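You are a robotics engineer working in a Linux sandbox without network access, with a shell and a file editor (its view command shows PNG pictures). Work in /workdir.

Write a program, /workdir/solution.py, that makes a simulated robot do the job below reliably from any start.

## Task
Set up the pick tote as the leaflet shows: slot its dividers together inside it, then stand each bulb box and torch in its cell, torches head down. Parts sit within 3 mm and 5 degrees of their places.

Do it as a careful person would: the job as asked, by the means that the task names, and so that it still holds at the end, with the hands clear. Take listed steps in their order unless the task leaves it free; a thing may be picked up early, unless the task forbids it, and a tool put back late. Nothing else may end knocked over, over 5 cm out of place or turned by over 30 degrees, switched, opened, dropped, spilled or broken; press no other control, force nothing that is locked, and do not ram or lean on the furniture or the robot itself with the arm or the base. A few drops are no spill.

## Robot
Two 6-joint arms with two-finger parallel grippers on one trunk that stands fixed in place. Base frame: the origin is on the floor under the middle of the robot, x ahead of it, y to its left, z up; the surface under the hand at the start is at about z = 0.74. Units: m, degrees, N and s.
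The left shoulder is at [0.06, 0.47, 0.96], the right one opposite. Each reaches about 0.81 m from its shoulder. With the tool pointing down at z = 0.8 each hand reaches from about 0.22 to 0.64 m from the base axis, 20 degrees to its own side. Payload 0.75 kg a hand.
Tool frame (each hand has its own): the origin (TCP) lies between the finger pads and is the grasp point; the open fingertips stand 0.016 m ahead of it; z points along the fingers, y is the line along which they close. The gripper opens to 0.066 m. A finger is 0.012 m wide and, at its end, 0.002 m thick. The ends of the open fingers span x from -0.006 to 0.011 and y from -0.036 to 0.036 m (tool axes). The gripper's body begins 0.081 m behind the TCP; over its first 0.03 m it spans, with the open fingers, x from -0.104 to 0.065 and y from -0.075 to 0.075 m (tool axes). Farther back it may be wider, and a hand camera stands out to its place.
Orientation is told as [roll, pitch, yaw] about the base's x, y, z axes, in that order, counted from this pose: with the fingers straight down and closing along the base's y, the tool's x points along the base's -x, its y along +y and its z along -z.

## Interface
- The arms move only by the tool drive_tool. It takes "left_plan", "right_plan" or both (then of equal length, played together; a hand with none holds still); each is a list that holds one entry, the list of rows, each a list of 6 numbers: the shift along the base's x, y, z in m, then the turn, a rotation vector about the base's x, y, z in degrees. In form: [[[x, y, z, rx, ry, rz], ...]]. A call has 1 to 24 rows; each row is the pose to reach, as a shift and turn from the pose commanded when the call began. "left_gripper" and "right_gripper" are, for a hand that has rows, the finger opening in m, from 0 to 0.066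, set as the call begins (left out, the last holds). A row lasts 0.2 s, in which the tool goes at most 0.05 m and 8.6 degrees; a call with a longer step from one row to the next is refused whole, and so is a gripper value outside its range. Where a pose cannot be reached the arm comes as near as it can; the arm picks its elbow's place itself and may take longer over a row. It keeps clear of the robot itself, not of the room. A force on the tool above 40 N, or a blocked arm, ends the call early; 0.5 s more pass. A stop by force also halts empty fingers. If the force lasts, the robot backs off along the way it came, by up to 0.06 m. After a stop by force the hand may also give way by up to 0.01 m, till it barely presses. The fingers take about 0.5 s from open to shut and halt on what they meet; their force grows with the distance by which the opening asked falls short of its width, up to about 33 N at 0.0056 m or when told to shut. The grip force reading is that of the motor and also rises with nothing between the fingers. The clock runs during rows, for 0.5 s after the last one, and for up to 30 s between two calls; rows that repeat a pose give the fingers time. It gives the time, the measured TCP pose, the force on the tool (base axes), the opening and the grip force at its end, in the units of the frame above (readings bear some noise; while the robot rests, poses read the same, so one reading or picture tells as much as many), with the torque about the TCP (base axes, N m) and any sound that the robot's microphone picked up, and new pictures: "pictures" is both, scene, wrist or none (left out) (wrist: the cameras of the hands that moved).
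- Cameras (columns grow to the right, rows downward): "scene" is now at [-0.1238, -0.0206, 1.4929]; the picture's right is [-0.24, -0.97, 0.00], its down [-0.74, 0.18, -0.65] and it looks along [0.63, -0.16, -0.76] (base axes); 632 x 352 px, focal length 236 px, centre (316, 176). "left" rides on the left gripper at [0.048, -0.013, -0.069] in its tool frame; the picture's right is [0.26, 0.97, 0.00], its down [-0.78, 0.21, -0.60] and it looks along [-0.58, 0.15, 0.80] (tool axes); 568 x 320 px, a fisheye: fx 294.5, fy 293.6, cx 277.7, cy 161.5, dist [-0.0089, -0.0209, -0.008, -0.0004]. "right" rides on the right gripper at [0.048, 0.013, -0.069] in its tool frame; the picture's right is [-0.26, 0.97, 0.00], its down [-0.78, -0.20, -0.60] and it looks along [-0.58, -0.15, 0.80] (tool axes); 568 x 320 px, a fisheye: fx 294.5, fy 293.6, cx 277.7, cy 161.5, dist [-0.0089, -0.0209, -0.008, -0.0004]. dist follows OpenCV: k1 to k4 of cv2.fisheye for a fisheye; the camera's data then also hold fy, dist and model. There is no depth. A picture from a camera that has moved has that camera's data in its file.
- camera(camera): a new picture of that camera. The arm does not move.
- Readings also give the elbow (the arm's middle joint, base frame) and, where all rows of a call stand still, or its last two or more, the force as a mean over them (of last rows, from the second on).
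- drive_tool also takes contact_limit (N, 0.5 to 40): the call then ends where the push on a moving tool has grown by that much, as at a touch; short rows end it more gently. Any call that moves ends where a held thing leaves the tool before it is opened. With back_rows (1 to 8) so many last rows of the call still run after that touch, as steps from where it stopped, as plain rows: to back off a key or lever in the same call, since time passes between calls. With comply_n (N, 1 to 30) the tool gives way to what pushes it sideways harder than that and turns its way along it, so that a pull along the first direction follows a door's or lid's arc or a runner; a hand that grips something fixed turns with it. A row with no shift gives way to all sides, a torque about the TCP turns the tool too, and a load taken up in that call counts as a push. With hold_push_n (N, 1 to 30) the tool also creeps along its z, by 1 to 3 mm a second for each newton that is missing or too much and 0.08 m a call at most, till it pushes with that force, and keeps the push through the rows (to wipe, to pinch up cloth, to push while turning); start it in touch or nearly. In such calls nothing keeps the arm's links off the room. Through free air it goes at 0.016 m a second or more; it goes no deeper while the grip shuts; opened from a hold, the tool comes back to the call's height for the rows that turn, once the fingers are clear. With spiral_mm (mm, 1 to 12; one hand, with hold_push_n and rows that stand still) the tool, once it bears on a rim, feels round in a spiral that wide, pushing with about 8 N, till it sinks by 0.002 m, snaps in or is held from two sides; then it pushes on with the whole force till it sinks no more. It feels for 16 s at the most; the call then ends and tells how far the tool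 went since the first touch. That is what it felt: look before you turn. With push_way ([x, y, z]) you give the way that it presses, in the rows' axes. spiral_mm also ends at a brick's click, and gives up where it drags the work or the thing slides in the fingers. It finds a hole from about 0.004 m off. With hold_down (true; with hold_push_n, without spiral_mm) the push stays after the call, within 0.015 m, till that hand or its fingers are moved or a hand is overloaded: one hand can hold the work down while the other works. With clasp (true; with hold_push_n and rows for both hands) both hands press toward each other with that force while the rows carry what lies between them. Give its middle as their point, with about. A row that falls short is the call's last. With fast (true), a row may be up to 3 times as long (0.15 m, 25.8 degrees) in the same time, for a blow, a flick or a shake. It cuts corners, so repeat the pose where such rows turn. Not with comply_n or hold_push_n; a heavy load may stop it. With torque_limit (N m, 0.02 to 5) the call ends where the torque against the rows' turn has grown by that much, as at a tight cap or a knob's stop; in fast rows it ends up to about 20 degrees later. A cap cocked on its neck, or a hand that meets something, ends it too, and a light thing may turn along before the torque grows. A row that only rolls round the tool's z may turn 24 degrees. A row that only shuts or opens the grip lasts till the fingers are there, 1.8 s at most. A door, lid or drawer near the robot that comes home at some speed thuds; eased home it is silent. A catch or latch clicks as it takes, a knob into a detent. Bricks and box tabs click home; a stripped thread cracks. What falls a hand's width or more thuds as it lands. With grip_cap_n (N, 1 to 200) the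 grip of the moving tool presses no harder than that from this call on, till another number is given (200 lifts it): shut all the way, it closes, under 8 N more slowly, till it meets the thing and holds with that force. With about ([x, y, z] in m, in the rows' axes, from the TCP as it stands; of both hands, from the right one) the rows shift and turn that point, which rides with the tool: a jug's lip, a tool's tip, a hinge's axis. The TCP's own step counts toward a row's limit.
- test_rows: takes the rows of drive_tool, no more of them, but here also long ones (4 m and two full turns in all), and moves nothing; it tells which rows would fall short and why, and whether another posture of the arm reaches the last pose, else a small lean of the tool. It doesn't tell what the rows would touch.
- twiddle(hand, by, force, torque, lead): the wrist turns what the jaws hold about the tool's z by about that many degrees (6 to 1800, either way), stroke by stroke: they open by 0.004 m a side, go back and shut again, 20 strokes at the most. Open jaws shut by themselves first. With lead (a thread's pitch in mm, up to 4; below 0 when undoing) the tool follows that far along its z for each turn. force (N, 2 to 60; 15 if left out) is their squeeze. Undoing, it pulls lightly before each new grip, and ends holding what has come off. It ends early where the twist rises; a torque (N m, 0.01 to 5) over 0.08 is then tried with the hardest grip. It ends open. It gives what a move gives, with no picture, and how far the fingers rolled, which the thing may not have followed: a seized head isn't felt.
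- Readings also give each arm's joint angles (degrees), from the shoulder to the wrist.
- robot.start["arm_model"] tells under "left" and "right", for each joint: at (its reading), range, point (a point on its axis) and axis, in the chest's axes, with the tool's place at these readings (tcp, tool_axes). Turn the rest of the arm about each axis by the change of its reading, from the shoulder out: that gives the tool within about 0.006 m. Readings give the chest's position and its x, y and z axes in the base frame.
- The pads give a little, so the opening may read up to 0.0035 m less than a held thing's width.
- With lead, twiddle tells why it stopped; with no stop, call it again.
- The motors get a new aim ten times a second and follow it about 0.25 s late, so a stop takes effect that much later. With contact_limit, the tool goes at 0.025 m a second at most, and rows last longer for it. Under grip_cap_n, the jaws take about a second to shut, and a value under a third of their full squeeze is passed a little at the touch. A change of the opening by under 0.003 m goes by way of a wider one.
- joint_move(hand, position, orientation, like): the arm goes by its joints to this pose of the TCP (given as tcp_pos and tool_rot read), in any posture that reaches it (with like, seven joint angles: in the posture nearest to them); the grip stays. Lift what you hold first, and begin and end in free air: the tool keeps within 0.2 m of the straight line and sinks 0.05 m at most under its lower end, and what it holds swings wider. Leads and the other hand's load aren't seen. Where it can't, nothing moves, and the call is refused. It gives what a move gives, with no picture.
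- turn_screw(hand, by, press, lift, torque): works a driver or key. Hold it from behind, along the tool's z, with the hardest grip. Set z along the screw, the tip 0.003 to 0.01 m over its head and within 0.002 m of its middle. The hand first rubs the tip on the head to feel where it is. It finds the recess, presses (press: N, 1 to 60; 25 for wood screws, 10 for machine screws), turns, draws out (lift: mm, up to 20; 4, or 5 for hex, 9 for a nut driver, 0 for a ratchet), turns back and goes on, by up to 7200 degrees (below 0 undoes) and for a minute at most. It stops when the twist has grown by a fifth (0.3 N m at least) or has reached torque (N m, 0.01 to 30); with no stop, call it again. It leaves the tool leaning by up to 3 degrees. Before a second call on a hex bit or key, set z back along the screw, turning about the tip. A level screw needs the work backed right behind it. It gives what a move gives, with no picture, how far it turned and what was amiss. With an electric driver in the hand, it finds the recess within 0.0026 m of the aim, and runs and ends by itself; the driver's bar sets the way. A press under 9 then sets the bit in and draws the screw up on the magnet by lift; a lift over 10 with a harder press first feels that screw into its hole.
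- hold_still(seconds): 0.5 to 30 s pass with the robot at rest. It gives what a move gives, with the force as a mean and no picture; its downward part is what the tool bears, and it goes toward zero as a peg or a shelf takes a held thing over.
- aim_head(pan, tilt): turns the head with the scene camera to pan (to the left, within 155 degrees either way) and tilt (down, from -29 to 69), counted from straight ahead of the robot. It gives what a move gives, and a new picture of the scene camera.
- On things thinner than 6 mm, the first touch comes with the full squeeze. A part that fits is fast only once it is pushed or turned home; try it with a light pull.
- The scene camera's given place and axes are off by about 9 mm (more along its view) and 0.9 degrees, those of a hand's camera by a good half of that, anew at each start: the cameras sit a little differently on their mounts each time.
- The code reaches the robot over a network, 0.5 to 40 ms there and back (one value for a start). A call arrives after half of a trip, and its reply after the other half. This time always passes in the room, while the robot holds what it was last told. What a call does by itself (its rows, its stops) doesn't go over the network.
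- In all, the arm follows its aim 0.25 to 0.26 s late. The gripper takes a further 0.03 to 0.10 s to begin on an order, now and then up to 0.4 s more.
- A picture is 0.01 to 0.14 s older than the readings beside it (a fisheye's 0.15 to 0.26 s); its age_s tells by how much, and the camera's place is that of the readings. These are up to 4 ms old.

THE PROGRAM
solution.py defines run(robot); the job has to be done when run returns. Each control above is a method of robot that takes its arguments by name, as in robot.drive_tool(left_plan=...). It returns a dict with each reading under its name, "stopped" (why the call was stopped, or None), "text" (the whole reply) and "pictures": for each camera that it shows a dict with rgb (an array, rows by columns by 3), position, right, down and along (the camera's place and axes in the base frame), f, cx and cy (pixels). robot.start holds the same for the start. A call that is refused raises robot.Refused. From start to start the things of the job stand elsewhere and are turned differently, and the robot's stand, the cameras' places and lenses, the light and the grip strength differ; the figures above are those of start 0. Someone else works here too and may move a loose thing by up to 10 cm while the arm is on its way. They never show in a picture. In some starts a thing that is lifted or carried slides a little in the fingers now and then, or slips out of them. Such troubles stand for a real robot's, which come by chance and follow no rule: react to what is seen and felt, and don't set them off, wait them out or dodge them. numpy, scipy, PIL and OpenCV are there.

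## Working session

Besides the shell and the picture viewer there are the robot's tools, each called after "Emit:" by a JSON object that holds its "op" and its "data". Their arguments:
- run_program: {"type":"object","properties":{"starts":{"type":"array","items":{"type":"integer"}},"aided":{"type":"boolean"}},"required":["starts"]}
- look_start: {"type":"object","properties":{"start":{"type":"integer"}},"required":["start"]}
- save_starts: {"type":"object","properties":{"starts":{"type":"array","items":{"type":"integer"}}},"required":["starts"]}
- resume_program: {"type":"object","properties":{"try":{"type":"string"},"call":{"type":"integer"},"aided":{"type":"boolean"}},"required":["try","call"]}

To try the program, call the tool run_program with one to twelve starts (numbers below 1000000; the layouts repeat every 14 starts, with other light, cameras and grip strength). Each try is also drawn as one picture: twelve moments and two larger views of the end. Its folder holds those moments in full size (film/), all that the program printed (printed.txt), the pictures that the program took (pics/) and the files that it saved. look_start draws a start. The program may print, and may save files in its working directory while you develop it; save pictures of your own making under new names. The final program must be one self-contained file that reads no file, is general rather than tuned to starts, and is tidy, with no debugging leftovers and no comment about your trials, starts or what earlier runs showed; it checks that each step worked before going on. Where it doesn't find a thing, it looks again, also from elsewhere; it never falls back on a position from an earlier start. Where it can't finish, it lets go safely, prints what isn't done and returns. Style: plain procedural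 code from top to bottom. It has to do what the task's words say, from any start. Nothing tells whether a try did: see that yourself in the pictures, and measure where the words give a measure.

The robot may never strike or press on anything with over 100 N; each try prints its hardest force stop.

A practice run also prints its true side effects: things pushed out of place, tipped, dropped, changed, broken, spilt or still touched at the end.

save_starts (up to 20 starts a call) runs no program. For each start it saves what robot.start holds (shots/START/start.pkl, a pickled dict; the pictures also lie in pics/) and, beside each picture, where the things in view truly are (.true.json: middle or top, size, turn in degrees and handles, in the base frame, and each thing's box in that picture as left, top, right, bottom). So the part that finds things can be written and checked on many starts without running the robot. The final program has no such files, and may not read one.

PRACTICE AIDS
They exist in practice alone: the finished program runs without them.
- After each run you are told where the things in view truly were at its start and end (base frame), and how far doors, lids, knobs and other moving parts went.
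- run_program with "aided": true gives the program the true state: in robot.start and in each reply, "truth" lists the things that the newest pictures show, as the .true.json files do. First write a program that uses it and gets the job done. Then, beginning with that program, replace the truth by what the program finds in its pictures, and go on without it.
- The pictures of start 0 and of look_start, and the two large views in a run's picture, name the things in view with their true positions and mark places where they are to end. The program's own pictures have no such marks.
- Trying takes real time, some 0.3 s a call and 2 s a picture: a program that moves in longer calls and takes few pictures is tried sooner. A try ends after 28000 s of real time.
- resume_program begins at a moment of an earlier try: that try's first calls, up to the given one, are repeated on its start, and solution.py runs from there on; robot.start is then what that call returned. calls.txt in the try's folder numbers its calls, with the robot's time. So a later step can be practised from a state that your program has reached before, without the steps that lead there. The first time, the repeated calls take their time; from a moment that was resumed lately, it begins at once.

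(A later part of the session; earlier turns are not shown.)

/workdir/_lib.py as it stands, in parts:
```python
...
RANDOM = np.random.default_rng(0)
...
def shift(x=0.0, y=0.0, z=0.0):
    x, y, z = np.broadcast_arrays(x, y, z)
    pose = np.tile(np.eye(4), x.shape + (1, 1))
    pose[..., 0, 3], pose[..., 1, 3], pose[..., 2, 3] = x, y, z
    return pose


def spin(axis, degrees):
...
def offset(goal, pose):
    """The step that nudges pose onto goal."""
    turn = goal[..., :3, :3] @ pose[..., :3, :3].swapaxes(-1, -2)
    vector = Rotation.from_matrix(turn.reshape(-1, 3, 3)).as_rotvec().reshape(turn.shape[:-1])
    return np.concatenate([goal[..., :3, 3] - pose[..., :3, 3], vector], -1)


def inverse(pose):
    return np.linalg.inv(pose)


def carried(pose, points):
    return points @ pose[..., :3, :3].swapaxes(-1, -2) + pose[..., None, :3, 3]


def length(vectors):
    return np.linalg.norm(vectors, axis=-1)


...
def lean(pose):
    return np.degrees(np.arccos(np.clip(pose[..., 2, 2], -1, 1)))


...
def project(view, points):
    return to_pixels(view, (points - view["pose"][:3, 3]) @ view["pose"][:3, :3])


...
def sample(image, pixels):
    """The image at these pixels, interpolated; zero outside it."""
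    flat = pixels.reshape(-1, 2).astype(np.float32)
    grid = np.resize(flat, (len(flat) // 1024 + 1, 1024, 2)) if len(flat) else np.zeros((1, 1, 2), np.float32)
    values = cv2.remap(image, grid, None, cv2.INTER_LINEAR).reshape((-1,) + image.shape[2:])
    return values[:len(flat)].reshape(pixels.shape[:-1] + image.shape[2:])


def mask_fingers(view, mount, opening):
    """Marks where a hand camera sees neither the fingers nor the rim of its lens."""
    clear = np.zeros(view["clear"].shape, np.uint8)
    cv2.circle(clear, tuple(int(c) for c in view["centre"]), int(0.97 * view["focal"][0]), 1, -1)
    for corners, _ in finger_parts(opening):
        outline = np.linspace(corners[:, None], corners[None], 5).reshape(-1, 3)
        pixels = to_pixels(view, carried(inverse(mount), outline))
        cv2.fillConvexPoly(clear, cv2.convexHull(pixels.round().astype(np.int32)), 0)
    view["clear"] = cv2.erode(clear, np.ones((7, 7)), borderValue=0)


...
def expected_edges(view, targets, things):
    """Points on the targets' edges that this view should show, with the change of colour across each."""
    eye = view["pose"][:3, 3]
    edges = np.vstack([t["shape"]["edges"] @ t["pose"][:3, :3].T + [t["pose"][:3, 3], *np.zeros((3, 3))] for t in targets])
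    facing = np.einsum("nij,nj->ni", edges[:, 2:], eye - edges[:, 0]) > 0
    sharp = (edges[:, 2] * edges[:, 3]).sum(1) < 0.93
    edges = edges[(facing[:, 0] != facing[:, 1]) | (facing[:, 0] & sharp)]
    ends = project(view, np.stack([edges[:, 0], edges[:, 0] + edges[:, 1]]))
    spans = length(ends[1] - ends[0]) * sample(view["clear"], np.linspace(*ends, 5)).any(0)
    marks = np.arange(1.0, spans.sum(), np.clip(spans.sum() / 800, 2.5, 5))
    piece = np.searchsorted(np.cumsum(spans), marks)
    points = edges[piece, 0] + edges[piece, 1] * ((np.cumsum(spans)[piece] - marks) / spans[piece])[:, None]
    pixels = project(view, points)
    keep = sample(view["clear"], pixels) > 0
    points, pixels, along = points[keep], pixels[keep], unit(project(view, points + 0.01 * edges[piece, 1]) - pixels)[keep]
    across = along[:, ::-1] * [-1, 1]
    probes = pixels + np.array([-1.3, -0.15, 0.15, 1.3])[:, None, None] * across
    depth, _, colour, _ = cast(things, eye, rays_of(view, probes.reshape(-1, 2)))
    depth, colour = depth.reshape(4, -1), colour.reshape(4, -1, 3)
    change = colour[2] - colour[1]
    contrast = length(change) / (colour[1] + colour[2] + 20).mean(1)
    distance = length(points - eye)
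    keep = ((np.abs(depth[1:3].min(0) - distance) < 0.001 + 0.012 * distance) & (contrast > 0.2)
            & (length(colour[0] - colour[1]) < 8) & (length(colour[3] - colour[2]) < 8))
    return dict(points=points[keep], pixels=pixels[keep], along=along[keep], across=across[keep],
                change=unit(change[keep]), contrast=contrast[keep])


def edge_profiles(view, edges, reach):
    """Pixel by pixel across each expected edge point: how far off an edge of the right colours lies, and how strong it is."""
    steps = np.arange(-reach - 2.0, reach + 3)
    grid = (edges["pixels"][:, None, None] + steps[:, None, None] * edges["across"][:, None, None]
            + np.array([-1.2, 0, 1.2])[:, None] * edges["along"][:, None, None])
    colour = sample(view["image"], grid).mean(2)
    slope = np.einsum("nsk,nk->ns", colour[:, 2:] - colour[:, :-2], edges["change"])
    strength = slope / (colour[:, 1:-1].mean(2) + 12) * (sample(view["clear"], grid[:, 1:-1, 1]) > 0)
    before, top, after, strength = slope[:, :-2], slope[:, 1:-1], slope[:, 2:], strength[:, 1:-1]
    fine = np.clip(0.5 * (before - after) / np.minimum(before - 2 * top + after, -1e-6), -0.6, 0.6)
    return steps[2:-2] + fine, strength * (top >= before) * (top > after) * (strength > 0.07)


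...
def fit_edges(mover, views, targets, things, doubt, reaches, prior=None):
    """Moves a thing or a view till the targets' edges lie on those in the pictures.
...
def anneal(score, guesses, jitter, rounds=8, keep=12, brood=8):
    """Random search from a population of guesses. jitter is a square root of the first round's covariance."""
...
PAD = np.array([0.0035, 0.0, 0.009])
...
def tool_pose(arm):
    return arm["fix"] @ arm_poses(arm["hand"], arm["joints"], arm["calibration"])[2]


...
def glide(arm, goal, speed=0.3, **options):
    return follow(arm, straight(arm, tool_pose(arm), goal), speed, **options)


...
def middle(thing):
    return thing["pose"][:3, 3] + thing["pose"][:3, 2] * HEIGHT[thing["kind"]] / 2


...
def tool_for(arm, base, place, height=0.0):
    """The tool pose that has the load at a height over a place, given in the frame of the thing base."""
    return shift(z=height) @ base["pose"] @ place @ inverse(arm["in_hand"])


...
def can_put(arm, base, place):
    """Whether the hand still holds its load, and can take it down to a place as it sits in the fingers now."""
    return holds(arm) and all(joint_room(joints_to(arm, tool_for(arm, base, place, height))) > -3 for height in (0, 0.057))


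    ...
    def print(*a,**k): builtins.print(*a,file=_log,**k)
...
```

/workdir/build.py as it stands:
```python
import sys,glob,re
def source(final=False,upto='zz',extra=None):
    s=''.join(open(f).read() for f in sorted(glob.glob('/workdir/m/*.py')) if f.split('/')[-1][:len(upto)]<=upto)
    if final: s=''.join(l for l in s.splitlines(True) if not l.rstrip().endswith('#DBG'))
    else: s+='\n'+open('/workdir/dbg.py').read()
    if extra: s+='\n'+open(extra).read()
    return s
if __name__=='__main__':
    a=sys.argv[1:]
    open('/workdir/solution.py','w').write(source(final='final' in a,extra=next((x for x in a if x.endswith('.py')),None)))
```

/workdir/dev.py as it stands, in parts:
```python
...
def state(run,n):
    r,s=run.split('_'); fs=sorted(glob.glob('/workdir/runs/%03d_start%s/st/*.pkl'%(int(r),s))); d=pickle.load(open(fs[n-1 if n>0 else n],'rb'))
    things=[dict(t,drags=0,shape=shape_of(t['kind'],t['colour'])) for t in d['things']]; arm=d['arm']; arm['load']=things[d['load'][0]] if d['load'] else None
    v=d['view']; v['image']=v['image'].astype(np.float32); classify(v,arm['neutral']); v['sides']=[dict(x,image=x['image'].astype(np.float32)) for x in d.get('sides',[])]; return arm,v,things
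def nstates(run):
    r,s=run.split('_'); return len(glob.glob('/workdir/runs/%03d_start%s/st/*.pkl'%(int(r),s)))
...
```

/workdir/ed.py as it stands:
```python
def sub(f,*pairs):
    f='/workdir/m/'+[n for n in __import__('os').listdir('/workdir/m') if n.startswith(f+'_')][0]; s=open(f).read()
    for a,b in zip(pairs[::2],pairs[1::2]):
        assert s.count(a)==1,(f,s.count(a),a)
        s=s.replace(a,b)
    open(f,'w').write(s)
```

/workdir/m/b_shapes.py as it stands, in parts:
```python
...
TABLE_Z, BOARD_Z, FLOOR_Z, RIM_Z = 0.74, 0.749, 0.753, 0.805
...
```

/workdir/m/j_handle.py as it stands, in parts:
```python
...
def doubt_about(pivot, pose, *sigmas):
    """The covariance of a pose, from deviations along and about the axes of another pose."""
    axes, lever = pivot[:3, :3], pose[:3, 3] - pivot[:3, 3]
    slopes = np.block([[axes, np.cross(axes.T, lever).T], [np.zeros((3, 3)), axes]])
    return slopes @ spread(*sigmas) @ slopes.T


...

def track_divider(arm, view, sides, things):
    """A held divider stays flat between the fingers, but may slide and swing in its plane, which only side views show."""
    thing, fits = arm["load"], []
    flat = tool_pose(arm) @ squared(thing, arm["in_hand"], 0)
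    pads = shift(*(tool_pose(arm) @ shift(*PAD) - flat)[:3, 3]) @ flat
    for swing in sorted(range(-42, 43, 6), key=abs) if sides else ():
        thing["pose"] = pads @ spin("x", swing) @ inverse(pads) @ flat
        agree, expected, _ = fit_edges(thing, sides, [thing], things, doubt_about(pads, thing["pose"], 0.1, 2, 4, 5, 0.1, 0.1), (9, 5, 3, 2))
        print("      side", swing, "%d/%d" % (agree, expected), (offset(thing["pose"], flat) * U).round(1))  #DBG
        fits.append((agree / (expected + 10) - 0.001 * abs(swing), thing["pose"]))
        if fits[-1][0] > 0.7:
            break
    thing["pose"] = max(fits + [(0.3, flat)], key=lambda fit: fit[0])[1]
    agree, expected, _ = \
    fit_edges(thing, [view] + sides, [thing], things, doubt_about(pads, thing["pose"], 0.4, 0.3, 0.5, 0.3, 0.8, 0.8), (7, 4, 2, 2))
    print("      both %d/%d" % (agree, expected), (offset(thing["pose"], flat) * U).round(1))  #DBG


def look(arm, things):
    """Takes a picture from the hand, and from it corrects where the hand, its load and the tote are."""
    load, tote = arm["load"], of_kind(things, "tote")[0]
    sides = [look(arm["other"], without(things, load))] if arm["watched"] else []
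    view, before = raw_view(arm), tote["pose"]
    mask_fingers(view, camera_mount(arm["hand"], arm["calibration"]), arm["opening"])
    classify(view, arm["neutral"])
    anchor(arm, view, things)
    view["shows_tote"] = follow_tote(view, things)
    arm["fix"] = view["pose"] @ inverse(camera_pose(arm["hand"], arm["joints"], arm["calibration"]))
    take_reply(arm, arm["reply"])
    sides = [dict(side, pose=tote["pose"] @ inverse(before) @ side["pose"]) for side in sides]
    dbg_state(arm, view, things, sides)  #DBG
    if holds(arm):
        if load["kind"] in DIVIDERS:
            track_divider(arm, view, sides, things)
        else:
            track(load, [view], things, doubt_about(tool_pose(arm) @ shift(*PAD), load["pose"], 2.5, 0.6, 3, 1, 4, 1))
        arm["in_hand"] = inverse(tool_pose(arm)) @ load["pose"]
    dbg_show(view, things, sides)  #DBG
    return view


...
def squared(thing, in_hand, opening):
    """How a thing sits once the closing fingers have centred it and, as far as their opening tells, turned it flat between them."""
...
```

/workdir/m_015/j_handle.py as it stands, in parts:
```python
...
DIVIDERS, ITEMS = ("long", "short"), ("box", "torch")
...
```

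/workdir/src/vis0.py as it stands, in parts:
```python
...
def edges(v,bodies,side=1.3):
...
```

```bash
cd /workdir; python3 - <<'E'
from ed import sub
import re
s=open('/workdir/m/j_handle.py').read()
a=s.index('def track_divider'); b=s.index('def look(arm')
s=s[:a]+'''def match_face(thing, side, pads):
    """Slides a divider in its plane, and swings it about pads, till it covers the evenly coloured face in a side view."""
    def rings(margin):
        y, z = thing["shape"]["corners"][:, 1].max() + margin, 0.025 + margin
        ring = np.linspace([(-y, -z), (y, -z), (y, z), (-y, z)], [(y, -z), (y, z), (-y, z), (-y, -z)], 16).reshape(-1, 2)
        return np.c_[np.zeros(len(ring)), ring + [0, 0.025]]

    def poses(steps):
        return pads @ shift(0, steps[..., 0], steps[..., 1]) @ spin("x", steps[..., 2]) @ inverse(pads) @ thing["pose"]

    def score(steps):
        inner, outer = (sample(alike, project(side, carried(poses(steps), rings(margin)))).mean(1) for margin in (-0.004, 0.004))
        return inner - 0.6 * outer - 0.002 * ((steps / [0.0015, 0.003, 12]) ** 2).sum(1)

    under_pads = project(side, carried(pads, np.array([(0, y, z) for y in (-0.01, -0.005, 0.005, 0.01) for z in (-0.015, -0.02, -0.025)])))
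    change = np.log(side["image"] + 15) - np.log(np.median(sample(side["image"], under_pads), 0) + 15)
    alike = np.exp(-(change.mean(2) / 0.25) ** 2 - (change.std(2) / 0.05) ** 2)
    alike = cv2.GaussianBlur(np.where(side["clear"], alike - 0.5, 0), (0, 0), 1.5)
    steps, merit = anneal(score, RANDOM.normal(size=(400, 3)) * [0.0015, 0.003, 18], np.diag([0.001, 0.002, 3]))
    print("      face", steps * [1e3, 1e3, 1], "%.2f" % merit)  #DBG
    if merit > 0.2:
        thing["pose"] = poses(steps)


def track_divider(arm, view, sides, things):
    """A held divider stays flat between the fingers, but may slide and swing in its plane, which only side views show."""
    thing, tool = arm["load"], tool_pose(arm)
    thing["pose"] = flat = tool @ squared(thing, arm["in_hand"], 0)
    pads = shift(*(tool @ shift(*PAD) - flat)[:3, 3]) @ flat
    for side in sides:
        mask_fingers(side, inverse(tool) @ side["pose"], arm["opening"])
        match_face(thing, side, pads)
        agree, expected, _ = \\
        fit_edges(thing, sides, [thing], things, doubt_about(pads, thing["pose"], 0.1, 1, 1.5, 1.5, 0.1, 0.1), (3, 2, 2))
        print("      side %d/%d" % (agree, expected), (offset(thing["pose"], flat) * U).round(1))  #DBG
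    agree, expected, _ = \\
    fit_edges(thing, [view] + sides, [thing], things, doubt_about(pads, thing["pose"], 0.4, 0.3, 0.5, 0.3, 0.8, 0.8), (7, 4, 2, 2))
    print("      both %d/%d" % (agree, expected), (offset(thing["pose"], flat) * U).round(1))  #DBG


'''+s[b:]
s=s.replace('''sides = [dict(side, pose=tote["pose"] @ inverse(before) @ side["pose"]) for side in sides]''','''sides = [dict(side, pose=tote["pose"] @ inverse(before) @ side["pose"], any_colour=True) for side in sides]''')
open('/workdir/m/j_handle.py','w').write(s)
sub('d','''    clear = np.zeros(view["clear"].shape, np.uint8)
    cv2.circle(clear, tuple(int(c) for c in view["centre"]), int(0.97 * view["focal"][0]), 1, -1)
''','''    clear = np.zeros(view["clear"].shape, np.uint8)
    cv2.circle(clear, tuple(int(c) for c in view["centre"]), int(0.97 * view["focal"][0]), 1, -1)
''','''    view["clear"] = cv2.erode(clear, np.ones((7, 7)), borderValue=0)''','''    view["clear"] = view["clear"] & cv2.erode(clear, np.ones((7, 7)), borderValue=0)''',
'''    keep = ((np.abs(depth[1:3].min(0) - distance) < 0.001 + 0.012 * distance) & (contrast > 0.2)
            & (length(colour[0] - colour[1]) < 8) & (length(colour[3] - colour[2]) < 8))
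''','''    keep = np.abs(depth[1:3].min(0) - distance) < 0.001 + 0.012 * distance
    if "any_colour" in view:
        keep, contrast = keep & (contrast > 0), np.full(len(keep), 0.3)
    keep &= (contrast > 0.2) & (length(colour[0] - colour[1]) < 8) & (length(colour[3] - colour[2]) < 8)
''','''    slope = np.einsum("nsk,nk->ns", colour[:, 2:] - colour[:, :-2], edges["change"])
''','''    change = colour[:, 2:] - colour[:, :-2]
    slope = length(change) if "any_colour" in view else np.einsum("nsk,nk->ns", change, edges["change"])
''')
E
grep -n "mask_fingers" m/*.py | cut -c1-140; cat > t31.py <<'E'
from dev import *
def true_rel(v,ld):
    tr=v.get('truth') or []; tote=[t for t in tr if t['name']=='pick tote']
    c=[t for t in tr if t['name']==ld['kind']+' divider']
    if not tote or not c: return None
    c=min(c,key=lambda t:length(np.array(t['centre'])-middle(ld))); tote=tote[0]
    TP=shift(*tote['centre'][:2],BOARD_Z)@spin('z',tote['yaw']+90)@shift(0.0025)
    return (inverse(TP)@shift(*c['centre']))[:3,3],c['tilt']
log=[]; L.print=lambda *a,**k: log.append(' '.join(map(str,a)).strip())
errs=[]
swing=float(os.environ.get('SW',0))
for run in sys.argv[1:]:
    prev=None
    for n in range(1,nstates(run)+1):
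        arm,v,T=state(run,n); th=arm['load']
        if th is None or th['kind'] not in DIVIDERS or not v['sides']:
            if th is not None: prev=None
            continue
        if prev is not None and not swing: arm['in_hand']=prev
        if swing: P=shift(*PAD); arm['in_hand']=P@spin('y',swing*RANDOM.choice([-1,1]))@shift(z=RANDOM.normal()*0.002)@inverse(P)@arm['in_hand']
        th['pose']=tool_pose(arm)@arm['in_hand']; log.clear()
        track_divider(arm,v,[dict(s,any_colour=True) for s in v['sides']],T); prev=inverse(tool_pose(arm))@th['pose']
        r=true_rel(v,th); e=(inverse(T[2]['pose'])@th['pose']@shift(z=0.025))[:3,3]
        if r is None: continue
        d=(e-r[0])*1e3; errs.append(np.r_[d,lean(th['pose'])-r[1]])
        if os.environ.get('V') or np.abs(d).max()>2.2 or abs(errs[-1][3])>1.6: print(run,n,th['kind'],'h%.0f'%(e[2]*1e3-29),d.round(1),'tilt %d/%.1f'%(r[1],lean(th['pose'])),' | '.join(log))
errs=np.array(errs); print(len(errs),np.median(errs,0),np.median(np.abs(errs),0)*1.48,np.percentile(np.abs(errs),90,axis=0))
E
V=1 OMP_NUM_THREADS=1 python3 t31.py 17_4 | cut -c1-210;  OMP_NUM_THREADS=1 python3 t31.py 17_9 17_18 17_22 17_23 17_32 | cut -c1-210
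```

```text
m/d_vision.py:54:def mask_fingers(view, mount, opening):
m/g_survey.py:186:        mask_fingers(view, camera_mount(arm["hand"], arm["calibration"]), WIDE_OPEN)
m/j_handle.py:135:        mask_fingers(side, inverse(tool) @ side["pose"], arm["opening"])
m/j_handle.py:150:    mask_fingers(view, camera_mount(arm["hand"], arm["calibration"]), arm["opening"])
17_4 5 long h159 [ 0.2 -0.2  0.7] tilt 2/2.5 face [ 0.02 -1.7  -2.48] 0.30 | side 175/211 [ 0.  -0.9 -2.3 -2.4 -0.   0. ] | both 310/355 [ 0.1 -0.9 -2.3 -2.5  0.2  0. ]
17_4 7 long h55 [ 0.2  0.3 -0.4] tilt 0/0.1 face [-2.16 -0.79  1.56] 0.06 | side 206/289 [ 0.   0.2 -1.5  0.1 -0.  -0. ] | both 339/436 [ 0.   0.  -1.6  0.   0.1 -0.1]
17_4 9 long h39 [-0.6 -0.4 -0.6] tilt 0/0.1 face [-0.86  1.89  1.82] 0.08 | side 148/275 [ 0.  -0.5  0.  -0.1 -0.  -0. ] | both 272/418 [-0.1 -0.5 -0.  -0.1  0.1  0. ]
17_4 11 long h3 [-0.3  0.3 -0.1] tilt 1/0.7 face [3.33 5.2  1.98] 0.07 | side 122/187 [ 0.  -0.1  0.6 -0.4 -0.  -0. ] | both 225/334 [ 0.2 -0.1  0.5 -0.3 -0.1  0. ]
17_4 17 short h154 [-0.3 -0.1 -0. ] tilt 4/4.3 face [ 1.87 -2.06  3.7 ] 0.49 | side 113/148 [-0.1  3.8 -3.   4.3  0.1 -0. ] | both 153/234 [-0.1  3.9 -3.   4.4 -0.1 -0.5]
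17_4 19 short h53 [-0.5 -0.4  0.1] tilt 0/0.5 face [-1.27  0.74  0.68] 0.43 | side 143/156 [ 0.  -0.9  0.2  0.1 -0.  -0. ] | both 205/267 [-0.1 -0.8  0.1  0.2 -0.  -0.2]
17_4 21 short h33 [-0.9 -0.8  0.1] tilt 0/0.4 face [ 0.01 -1.81  0.09] 0.37 | side 137/148 [-0.   0.1 -0.4  0.   0.  -0. ] | both 165/238 [ 0.1  0.1 -0.2  0.  -0.3 -0.1]
17_4 23 short h-1 [-0.  -1.3  1.2] tilt 1/1.0 face [0.3  1.09 1.56] 0.12 | side 84/99 [ 0.  -0.3  0.9 -0.2 -0.  -0. ] | both 149/184 [-0.  -0.3  0.9 -0.2 -0.  -0. ]
17_4 29 short h160 [ 0.3 -0.2  0.4] tilt 0/0.5 face [-0.2   0.59  0.69] 0.59 | side 100/110 [-0.2 -0.   0.3 -0.   0.4  0. ] | both 177/191 [-0.2 -0.2  0.3 -0.4  0.3 -0.4]
17_4 31 short h57 [-0.1 -0.3 -0.5] tilt 0/0.3 face [ 0.38 -0.84  0.35] 0.58 | side 109/146 [-0.7  0.  -0.6  0.   0.2  0. ] | both 192/240 [-0.7 -0.2 -0.5 -0.2  0.2 -0.3]
17_4 33 short h40 [-0.3  0.3 -0.3] tilt 0/0.3 face [ 0.24 -0.75 -0.18] 0.42 | side 93/122 [-0.1  0.  -0.   0.  -0.1  0. ] | both 170/213 [-0.1 -0.2  0.1 -0.2 -0.1 -0.3]
17_4 35 short h4 [-1.  -0.1 -0.2] tilt 1/2.0 face [ 0.5 -1.3 -0.3] 0.20 | side 89/95 [ 0.2  0.   0.2  0.  -0.9 -0. ] | both 88/95 [ 0.2  0.2  0.3  0.2 -0.9 -0.1]
17_4 41 short h150 [0.3 0.1 0.3] tilt 12/12.5 face [  0.55  -3.48 -13.01] 0.60 | side 94/102 [-9.2  0.2 -8.9  0.2 12.7  0. ] | both 218/231 [-9.2  0.2 -8.9  0.3 12.7  0. ]
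17_4 43 short h56 [ 0.3 -0.   0.3] tilt 1/0.1 face [ 0.56 -0.38 -0.69] 0.55 | side 120/147 [-0.1  0.  -0.1  0.   0.3  0. ] | both 239/270 [-0.1  0.1 -0.   0.2  0.3 -0. ]
17_4 45 short h41 [-0.7  0.5  0.6] tilt 1/0.2 face [-0.63  0.19 -1.12] 0.38 | side 114/130 [-0.5  0.   0.3  0.   0.3  0. ] | both 227/252 [-0.4 -0.   0.5  0.1  0.2 -0.1]
17_4 47 short h3 [-0.8  0.4  0.9] tilt 1/0.4 face [-0.29  7.15 -8.19] 0.14 | side 72/98 [ 0.2 -0.  -0.2  0.  -0.3  0. ] | both 185/215 [ 0.2 -0.2 -0.  -0.1 -0.3 -0.2]
17_4 53 short h163 [-0.2  1.   1. ] tilt 0/0.3 face [-0.84  2.02  0.06] 0.53 | side 101/105 [-1.  -0.   1.1 -0.   0.2 -0. ] | both 196/208 [-1.  -0.   1.1 -0.2  0.2 -0.4]
17_4 55 short h56 [0.  0.4 0.1] tilt 0/0.2 face [ 0.74 -0.02 -0.9 ] 0.53 | side 72/82 [ 1.   0.  -0.6  0.  -0.3 -0. ] | both 160/180 [ 1.   0.1 -0.6 -0.1 -0.3 -0.1]
17_4 57 short h56 [-0.1  0.3 -0.2] tilt 0/0.5 face [-0.23  0.5  -1.21] 0.52 | side 60/71 [-0.4 -0.  -0.1 -0.   0.2 -0. ] | both 163/171 [-0.6 -0.  -0.1 -0.1  0.1 -0.2]
17_4 59 short h40 [-0.2  0.7  0.2] tilt 0/0.5 face [-0.24  1.03 -1.66] 0.41 | side 71/93 [-0.1 -0.   0.1 -0.   0.5 -0. ] | both 159/178 [-0.2  0.1  0.2  0.1  0.4 -0.4]
17_4 61 short h3 [ 0.6  0.9 -1.1] tilt 0/0.3 face [ 3.51  2.45 11.5 ] 0.02 | side 27/53 [ 0.4  0.  -0.5  0.  -0.3  0. ] | both 90/121 [ 0.4  0.1 -0.7  0.1 -0.3 -0.3]
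21 [-0.19  0.14  0.11  0.32] [0.47 0.5  0.43 0.66] [0.83 0.92 0.98 0.75]
17_32 17 short h156 [0.1 0.5 0.3] tilt 0/1.6 face [0.06 0.8  1.92] 0.32 | side 77/104 [ 0.   1.4 -0.5  1.4 -0.  -0. ] | both 107/197 [ 0.1  1.5 -0.7  1.4 -0.1 -0.2]
128 [-0.09  0.11 -0.02  0.22] [0.54 0.53 0.95 0.47] [0.91 0.79 1.39 0.7 ]
```

```bash
cd /workdir; cat > t32.py <<'E'
from dev import *
ims=[]
for a in sys.argv[1:]:
    run,n=a.split(':'); arm,v,T=state(run,int(n)); th=arm['load']; s=v['sides'][0]
    pts=carried(th['pose'],np.array([(0,y,z) for z in (0.008,0.02) for y in np.linspace(-.1,.1,6)*(1 if th['kind']=='long' else .48)]))
    print(a,[tuple(int(x) for x in c) for c in sample(s['image'],project(s,pts))])
E
OMP_NUM_THREADS=1 python3 t32.py 17_4:5 17_4:7 17_9:5 17_18:7 17_23:7 17_32:17 17_9:19
```

```text
17_4:5 [(86, 61, 1), (81, 57, 1), (83, 59, 1), (81, 58, 0), (81, 57, 0), (81, 57, 1), (85, 59, 1), (79, 55, 2), (77, 53, 0), (83, 60, 1), (29, 22, 12), (82, 58, 0)]
17_4:7 [(75, 54, 2), (68, 49, 1), (65, 48, 3), (62, 46, 2), (60, 43, 1), (50, 37, 3), (76, 55, 3), (71, 51, 2), (58, 42, 2), (65, 47, 3), (64, 46, 1), (56, 40, 2)]
17_9:5 [(82, 58, 1), (87, 61, 1), (87, 62, 1), (85, 61, 0), (86, 62, 1), (88, 63, 2), (80, 56, 1), (84, 60, 1), (78, 55, 0), (81, 59, 1), (87, 62, 1), (86, 61, 1)]
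17_18:7 [(95, 65, 1), (86, 60, 2), (80, 55, 1), (86, 60, 3), (83, 56, 0), (73, 50, 2), (97, 66, 3), (75, 52, 3), (74, 51, 3), (87, 61, 1), (88, 62, 2), (85, 58, 2)]
17_23:7 [(97, 73, 6), (104, 78, 7), (107, 81, 11), (108, 82, 15), (110, 84, 12), (97, 74, 5), (101, 76, 7), (110, 84, 6), (92, 71, 12), (100, 77, 16), (111, 85, 9), (99, 74, 5)]
17_32:17 [(74, 75, 70), (73, 73, 67), (72, 74, 68), (70, 71, 65), (68, 69, 64), (69, 69, 64), (70, 72, 67), (74, 73, 68), (72, 73, 68), (68, 68, 64), (62, 63, 56), (58, 58, 54)]
17_9:19 [(56, 52, 48), (72, 69, 65), (74, 70, 66), (75, 70, 65), (71, 66, 61), (74, 70, 65), (58, 54, 51), (74, 72, 68), (77, 73, 68), (78, 73, 68), (74, 69, 63), (77, 74, 68)]
```

```bash
cd /workdir; python3 - <<'E'
from ed import sub
sub('j','''    change = np.log(side["image"] + 15) - np.log(np.median(sample(side["image"], under_pads), 0) + 15)
    alike = np.exp(-(change.mean(2) / 0.25) ** 2 - (change.std(2) / 0.05) ** 2)
''','''    brightness = side["image"].sum(2, keepdims=True) + 10
    traits = np.dstack([np.log(brightness) / 0.3, side["image"] / brightness / 0.045])
    alike = np.exp(-length(traits - np.median(sample(traits, under_pads), 0)) ** 2)
''')
E
V=1 OMP_NUM_THREADS=1 python3 t31.py 17_4 17_18 | cut -c1-210 | awk '{for(i=1;i<=NF;i++) if($i=="|"){printf "%s:%s:%s ",$3,$4,$(i-1); break}}'; echo; for sw in 12 30; do SW=$sw OMP_NUM_THREADS=1 python3 t31.py 17_4 17_9 17_18 17_22 17_23 17_32 | cut -c1-190 | grep -v " h-\?[0-9] " > /tmp/$sw.txt & done; wait; cat /tmp/12.txt /tmp/30.txt
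```

```text
long:h159:0.49 long:h55:0.31 long:h39:0.29 long:h3:0.17 short:h154:0.50 short:h53:0.45 short:h33:0.37 short:h-1:0.13 short:h160:0.58 short:h57:0.56 short:h40:0.42 short:h4:0.18 short:h150:0.60 short:h56:0.55 short:h41:0.37 short:h3:0.14 short:h163:0.55 short:h56:0.53 short:h56:0.52 short:h40:0.41 short:h3:0.01 long:h163:0.43 long:h56:0.32 long:h43:0.26 long:h5:0.18 short:h158:0.35 short:h52:0.49 short:h36:0.45 short:h2:0.21 short:h163:0.45 short:h53:0.51 short:h57:0.52 short:h48:0.49 short:h55:0.52 short:h56:0.53 short:h48:0.52 short:h55:0.52 short:h56:0.54 short:h41:0.42 short:h3:0.19 short:h162:0.48 short:h57:0.55 short:h50:0.51 short:h56:0.56 short:h42:0.44 short:h6:0.14 short:h162:0.57 short:h57:0.58 short:h39:0.41 short:h2:0.06 
17_4 61 short h12 [2.3 1.1 7.7] tilt 0/12.3 face [ 3.4   7.07 20.23] 0.00 | side 23/83 [-0.1 -0.   0.   0.  -0.1  0. ] | both 78/159 [-0.2  0.3 -0.   0.3 -0.1  0.2]
17_9 11 long h11 [-0.4  2.1  6.7] tilt 1/11.4 face [ 5.11 -2.06 -9.82] 0.12 | side 47/186 [-0.  -0.3 -0.  -0.6  0.   0. ] | both 184/359 [-0.8 -0.3 -0.2 -0.7 -0.2  1.1]
17_9 23 short h10 [ 1.6 -0.5  6.1] tilt 0/11.5 face [  1.4   -1.19 -15.33] 0.05 | side 36/109 [-0.6  0.  -0.5  0.   0.6 -0. ] | both 34/107 [-0.6  0.  -0.6 -0.   0.6  0. ]
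17_9 35 short h11 [1.1 0.7 9.4] tilt 1/11.9 face [ 0.14  1.46 13.18] 0.19 | side 14/96 [ 0.1 -0.   0.1 -0.  -0.2  0. ] | both 21/108 [ 0.1  0.2  0.2  0.2 -0.2  0.1]
17_18 65 short h11 [3.8 0.9 4.9] tilt 1/12.1 face [  0.35   8.07 -19.3 ] 0.14 | side 25/104 [-0.  -0.  -0.4 -0.   0.1 -0. ] | both 126/213 [-0.   0.5 -0.6 -0.3  0.1  0.9]
17_18 77 short h11 [2.  0.4 8. ] tilt 0/12.0 face [ -1.07   1.58 -11.75] 0.08 | side 24/80 [-0.2  0.  -0.4  0.   0.1  0. ] | both 76/130 [-0.2  0.4 -0.4  0.3  0.1  0.4]
17_22 5 long h158 [-0.  -5.6 -2.7] tilt 0/11.4 face [ 1.27 -0.22 11.91] 0.19 | side 29/111 [-0.  -0.1 -0.2  0.3  0.  -0. ] | both 91/277 [ 0.  -0.1 -0.3  0.3  0.2 -0.5]
17_22 56 short h161 [-0.2  0.2 -0.2] tilt 0/1.6 face [  0.81  -2.03 -14.29] 0.58 | side 70/97 [  9.7   0.    5.5   0.  -13.6  -0. ] | both 151/191 [  9.6   0.1   5.6   0.1 -13.4  -0.2]
17_22 82 short h10 [ 2.8 -0.1  5.5] tilt 0/11.9 face [ -1.2   -1.17 -29.01] 0.18 | side 3/14 [-0.1  0.  -0.1 -0.   0.1  0. ] | both 54/72 [-0.2  0.3  0.1  0.4  0.1  0.8]
17_23 65 short h14 [-0.9 -0.1 10.9] tilt 0/12.3 face [ 3.48 -3.82 -6.83] 0.20 | side 22/79 [ 0.  -0.   0.5  0.   0.3  0. ] | both 73/184 [ 0.1 -0.3  0.5 -0.2  0.3  0. ]
17_32 17 short h156 [0.1 0.5 0.2] tilt 0/1.6 face [  0.38   1.72 -10.22] 0.29 | side 76/104 [ -0.2  -8.    6.2 -10.6   0.2  -0. ] | both 108/196 [ -0.1  -8.    6.1 -10.7   0.1  -0.2]
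17_32 47 short h13 [-0.3 -0.5  8.1] tilt 1/12.3 face [-0.57 -1.94 15.  ] 0.12 | side 27/97 [-0.1 -0.  -0.2 -0.  -0.1  0. ] | both 44/153 [-0.1 -0.2 -0.3 -0.3 -0.  -0.1]
17_32 59 short h12 [2.8 0.8 9. ] tilt 0/12.1 face [ 1.95 -0.13 -1.78] 0.02 | side 43/95 [-0.1  0.   0.2 -0.  -0.1  0. ] | both 115/179 [-0.1  0.4  0.2 -0.2 -0.1  0.6]
149 [-0.16  0.02 -0.01  0.32] [0.61 0.59 1.07 0.59] [ 1.39  1.02  5.03 11.4 ]
17_4 23 short h12 [ 0.1 -7.4 14.4] tilt 1/30.1 face [ 3.43 -7.09 37.26] 0.15 | side 6/77 [ 0.  -0.2  0.3 -0.2 -0.  -0. ] | both 9/177 [-0.  -0.2  0.3 -0.2 -0.1 -0.1]
17_4 35 short h19 [ 5.6 -0.4 15. ] tilt 1/29.9 face [ 0.57  5.59 33.35] 0.16 | side 17/113 [ 0.   0.  -0.1 -0.   0.1  0. ] | both 22/117 [ 0.  -0.  -0.1 -0.   0.1 -0. ]
17_4 47 short h-12 [-14.6   0.7 -13.9] tilt 1/30.1 face [-1.54  2.8  24.53] 0.11 | side 19/64 [-0.1 -0.  -0.2  0.  -0.   0. ] | both 27/136 [-0.1  0.3 -0.2  0.1 -0.   0.3]
17_4 61 short h22 [ 2.5  1.1 17.9] tilt 0/30.0 face [ 0.32 -4.06 62.24] 0.03 | side 14/40 [-0.  -0.  -0.3 -0.   0.2 -0. ] | both 53/130 [-0.1  0.4 -0.2  0.3  0.2  0.7]
17_9 11 long h18 [ 0.5  3.4 14.1] tilt 1/30.4 face [  3.61  -3.73 -28.05] 0.13 | side 19/78 [ 0.   0.   0.3  0.3 -0.  -0. ] | both 46/217 [-0.1 -0.   0.4  0.3  0.4  0.4]
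17_9 23 short h21 [ 3.4 -0.6 17.2] tilt 0/30.3 face [  0.7   -1.4  -33.42] 0.07 | side 27/107 [-0.1  0.   0.4 -0.  -0.2  0. ] | both 24/108 [-0.1 -0.   0.5 -0.  -0.2 -0. ]
17_9 35 short h20 [ 1.1  0.8 17.9] tilt 1/25.7 face [-0.05  1.18 -4.23] 0.20 | side 27/103 [-2.1  0.  -2.2  0.1  4.  -0. ] | both 33/113 [-2.1  0.2 -2.3  0.2  4.   0.1]
17_9 53 short h-11 [-11.7   1.  -12.4] tilt 0/30.1 face [ 0.81  6.28 43.09] 0.04 | side 4/9 [-0.  0. -0. -0. -0.  0.] | both 23/111 [-0.  -0.1 -0.1 -0.  -0.  -0.2]
17_18 23 short h-12 [ -0.5  11.9 -12.3] tilt 1/30.1 face [  1.79   2.39 -27.35] 0.19 | side 2/63 [-0.   0.  -0.1  0.   0.   0. ] | both 6/141 [ 0.1  0.1 -0.1  0.  -0.   0.2]
17_18 65 short h22 [ 4.8  0.6 15.7] tilt 1/29.7 face [  0.35   5.54 -35.38] 0.12 | side 22/114 [-0.3 -0.  -0.5  0.   0.5 -0. ] | both 45/234 [-0.3  0.2 -0.5  0.   0.5  0.3]
17_18 77 short h22 [ 2.4  0.1 18.7] tilt 0/30.3 face [ -0.91   1.92 -29.42] 0.08 | side 13/41 [ 0.1 -0.   0.2 -0.  -0.2 -0. ] | both 37/86 [ 0.   0.2  0.3  0.4 -0.2  0.6]
17_22 5 long h155 [ -0.  -12.2  -6.1] tilt 0/29.4 face [ 1.29  0.29 29.94] 0.17 | side 24/126 [-0.   0.1 -0.2  0.3  0.  -0. ] | both 89/439 [ 0.1  0.  -0.3  0.3 -0.   0. ]
17_22 27 short h16 [-0.3 -5.2 16.2] tilt 1/30.2 face [-0.99  3.79 32.21] 0.19 | side 27/96 [ 0.  -0.2  0.1 -0.2 -0.   0. ] | both 35/231 [ 0.3 -0.1  0.1 -0.2 -0.1  0.2]
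17_22 68 short h20 [ 4.  -0.6 17. ] tilt 1/30.0 face [ 0.46 -1.7  28.67] 0.06 | side 0/1 [0. 0. 0. 0. 0. 0.] | both 11/27 [ 0.  -0.4 -0.  -0.3 -0.  -0.2]
17_22 82 short h20 [ 5.  -0.2 16. ] tilt 0/29.8 face [ -0.71 -17.01 -33.56] 0.18 | side 4/17 [-0.   0.  -0.2 -0.   0.2  0. ] | both 22/75 [ 0.  -0.1 -0.3 -0.3  0.2 -0. ]
17_23 9 long h63 [-1.5  7.4  7.4] tilt 0/29.2 face [  2.1    1.82 -29.51] 0.08 | side 22/143 [-0.  -0.5 -0.4 -0.8  0.   0. ] | both 97/351 [-0.5 -0.6 -0.4 -0.8 -1.1  1.2]
17_23 11 long h51 [-0.1  6.4 10.6] tilt 0/29.8 face [  1.17   0.62 -29.54] 0.12 | side 22/157 [-0.   0.1 -0.3 -0.2  0.   0. ] | both 113/400 [-0.6 -0.1 -0.1 -0.1 -0.   1.7]
17_23 13 long h16 [-0.3  6.  13.4] tilt 0/29.4 face [  3.24  -1.73 -29.4 ] 0.10 | side 33/156 [ 0.   0.1 -0.4 -0.4  0.  -0. ] | both 103/343 [-0.7  0.2 -0.4 -0.4  0.   1.6]
17_23 27 short h-14 [  0.5  13.  -14.5] tilt 1/30.1 face [  1.88   1.96 -24.54] 0.08 | side 8/69 [ 0.   0.1 -0.1  0.1 -0.   0. ] | both 29/140 [ 0.4  0.2 -0.1  0.1 -0.1  0.4]
17_23 41 short h-17 [-12.9   0.3 -19. ] tilt 0/30.2 face [ 1.74  3.46 30.46] 0.12 | side 13/54 [-0.4  0.  -0.3  0.   0.2 -0. ] | both 15/54 [-0.4  0.  -0.3  0.1  0.2  0.1]
17_23 53 short h-10 [-10.1   0.8 -10.6] tilt 0/29.9 face [ 2.86  5.63 36.14] 0.01 | side 5/19 [ 0.3 -0.   0.2 -0.  -0.1  0. ] | both 65/161 [ 0.3  0.2  0.3 -0.1 -0.1  0.9]
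17_23 65 short h24 [-1.1 -0.1 20.8] tilt 0/29.9 face [  2.48  -5.26 -24.93] 0.19 | side 8/40 [ 0.   0.  -0.2 -0.  -0.1 -0. ] | both 55/169 [ 0.1 -0.4 -0.2 -0.3 -0.2  0.6]
17_32 9 long h34 [-0.5 -9.9 -4.7] tilt 0/29.6 face [ 0.19 -1.65 29.91] 0.13 | side 17/169 [ 0.   0.3  0.1  0.2 -0.   0. ] | both 75/329 [-0.6  0.3  0.2  0.3  0.8  1.1]
17_32 17 short h156 [0.1 0.5 0.2] tilt 0/1.6 face [  0.94   1.48 -28.17] 0.25 | side 75/105 [ -0.5 -23.6  10.1 -28.6   0.6  -0. ] | both 108/197 [ -0.4 -23.6  10.  -28.7   0.5  -0.3]
17_32 23 short h-12 [-1.2  9.4 -9.8] tilt 1/30.1 face [  0.52   7.8  -22.23] 0.13 | side 14/74 [ 0.   0.2 -0.2  0.1 -0.  -0. ] | both 59/181 [-0.5  0.2 -0.2  0.1  0.1 -0.7]
17_32 47 short h23 [ 0.5 -0.4 18. ] tilt 1/30.7 face [-0.2  -0.94 34.03] 0.11 | side 39/109 [ 0.1  0.   0.5 -0.  -0.4  0. ] | both 51/185 [ 0.1 -0.2  0.5 -0.4 -0.4 -0. ]
17_32 59 short h21 [ 3.8  0.9 18.4] tilt 0/29.6 face [  1.77  -0.09 -18.06] 0.00 | side 27/95 [-0.2  0.  -0.6  0.   0.3 -0. ] | both 57/150 [-0.1  0.5 -0.6 -0.6  0.3  0.8]
149 [-0.15  0.09 -0.08  0.32] [0.64 0.63 1.17 0.62] [ 1.53  1.63 14.16 29.67]
```

```bash
cd /workdir; python3 - <<'E'
from ed import sub
sub('j','''    """Slides a divider in its plane, and swings it about pads, till it covers the evenly coloured face in a side view."""''','''    """The pose, slid in its plane and swung about pads, in which a divider covers the evenly coloured face in a side view."""''',
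'''    if merit > 0.2:
        thing["pose"] = poses(steps)
''','''    return poses(steps)
''','''    thing["pose"] = flat = tool @ squared(thing, arm["in_hand"], 0)
''','''    thing["pose"] = flat = tool @ squared(thing, arm["in_hand"], 0)
    fits = [(0, flat)]
''','''        match_face(thing, side, pads)
        agree, expected, _ = \\
        fit_edges(thing, sides, [thing], things, doubt_about(pads, thing["pose"], 0.1, 1, 1.5, 1.5, 0.1, 0.1), (3, 2, 2))
        print("      side %d/%d" % (agree, expected), (offset(thing["pose"], flat) * U).round(1))  #DBG
''','''        for start, trust in ((flat, 1.15), (match_face(thing, side, pads), 1)):
            thing["pose"] = start
            agree, expected, _ = fit_edges(thing, sides, [thing], things, doubt_about(pads, start, 0.1, 1, 1.5, 1.5, 0.1, 0.1), (3, 2, 2))
            print("      side %d/%d" % (agree, expected), (offset(thing["pose"], flat) * U).round(1))  #DBG
            fits.append((trust * agree / (expected + 40), thing["pose"]))
    thing["pose"] = max(fits, key=lambda fit: fit[0])[1]
''')
sub('j','''    for height in (0.04, 0.0035):
        if not can_put(arm, base, place) or glide(arm, tool_for(arm, base, place, height), 0.1, free=not slotted):
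            return False
''','''    if slotted and can_put(arm, base, place):
        thread_in(arm, base, place)
    for height in (0.04, 0.0035):
        if not can_put(arm, base, place) or glide(arm, tool_for(arm, base, place, height), 0.1, free=not slotted):
            return False
''')
E
for sw in 0 30; do SW=$sw OMP_NUM_THREADS=1 python3 t31.py 17_4 17_9 17_18 17_22 17_23 17_32 | cut -c1-230 | grep -v " h-\?[0-9] \| h-\?[12][0-9] " > /tmp/$sw.txt & done; wait; cat /tmp/0.txt /tmp/30.txt
```

```text
149 [-0.11  0.07  0.13  0.23] [0.53 0.52 0.8  0.45] [0.84 0.81 1.3  0.67]
17_4 61 short h45 [-17.3   0.8  41.2] tilt 0/92.7 face [ 0.32 -4.06 62.24] 0.03 | side 14/40 [-0.  -0.  -0.3 -0.   0.2 -0. ] | side 20/52 [ -7.4  -0.1  46.    1.4 -62.5   0.1] | both 20/81 [ -7.4  -0.1  46.    1.4 -62.5   0.1]
17_32 17 short h156 [0.1 0.5 0.2] tilt 0/1.6 face [  0.94   1.48 -28.17] 0.25 | side 9/64 [-0.  -0.4  0.5 -0.2  0.  -0. ] | side 75/105 [ -0.5 -23.6  10.1 -28.6   0.6  -0. ] | both 108/197 [ -0.4 -23.6  10.  -28.7   0.5  -0.3]
149 [-0.17  0.09  0.11  0.3 ] [0.53 0.58 1.   0.49] [1.4  0.89 1.85 1.63]
```

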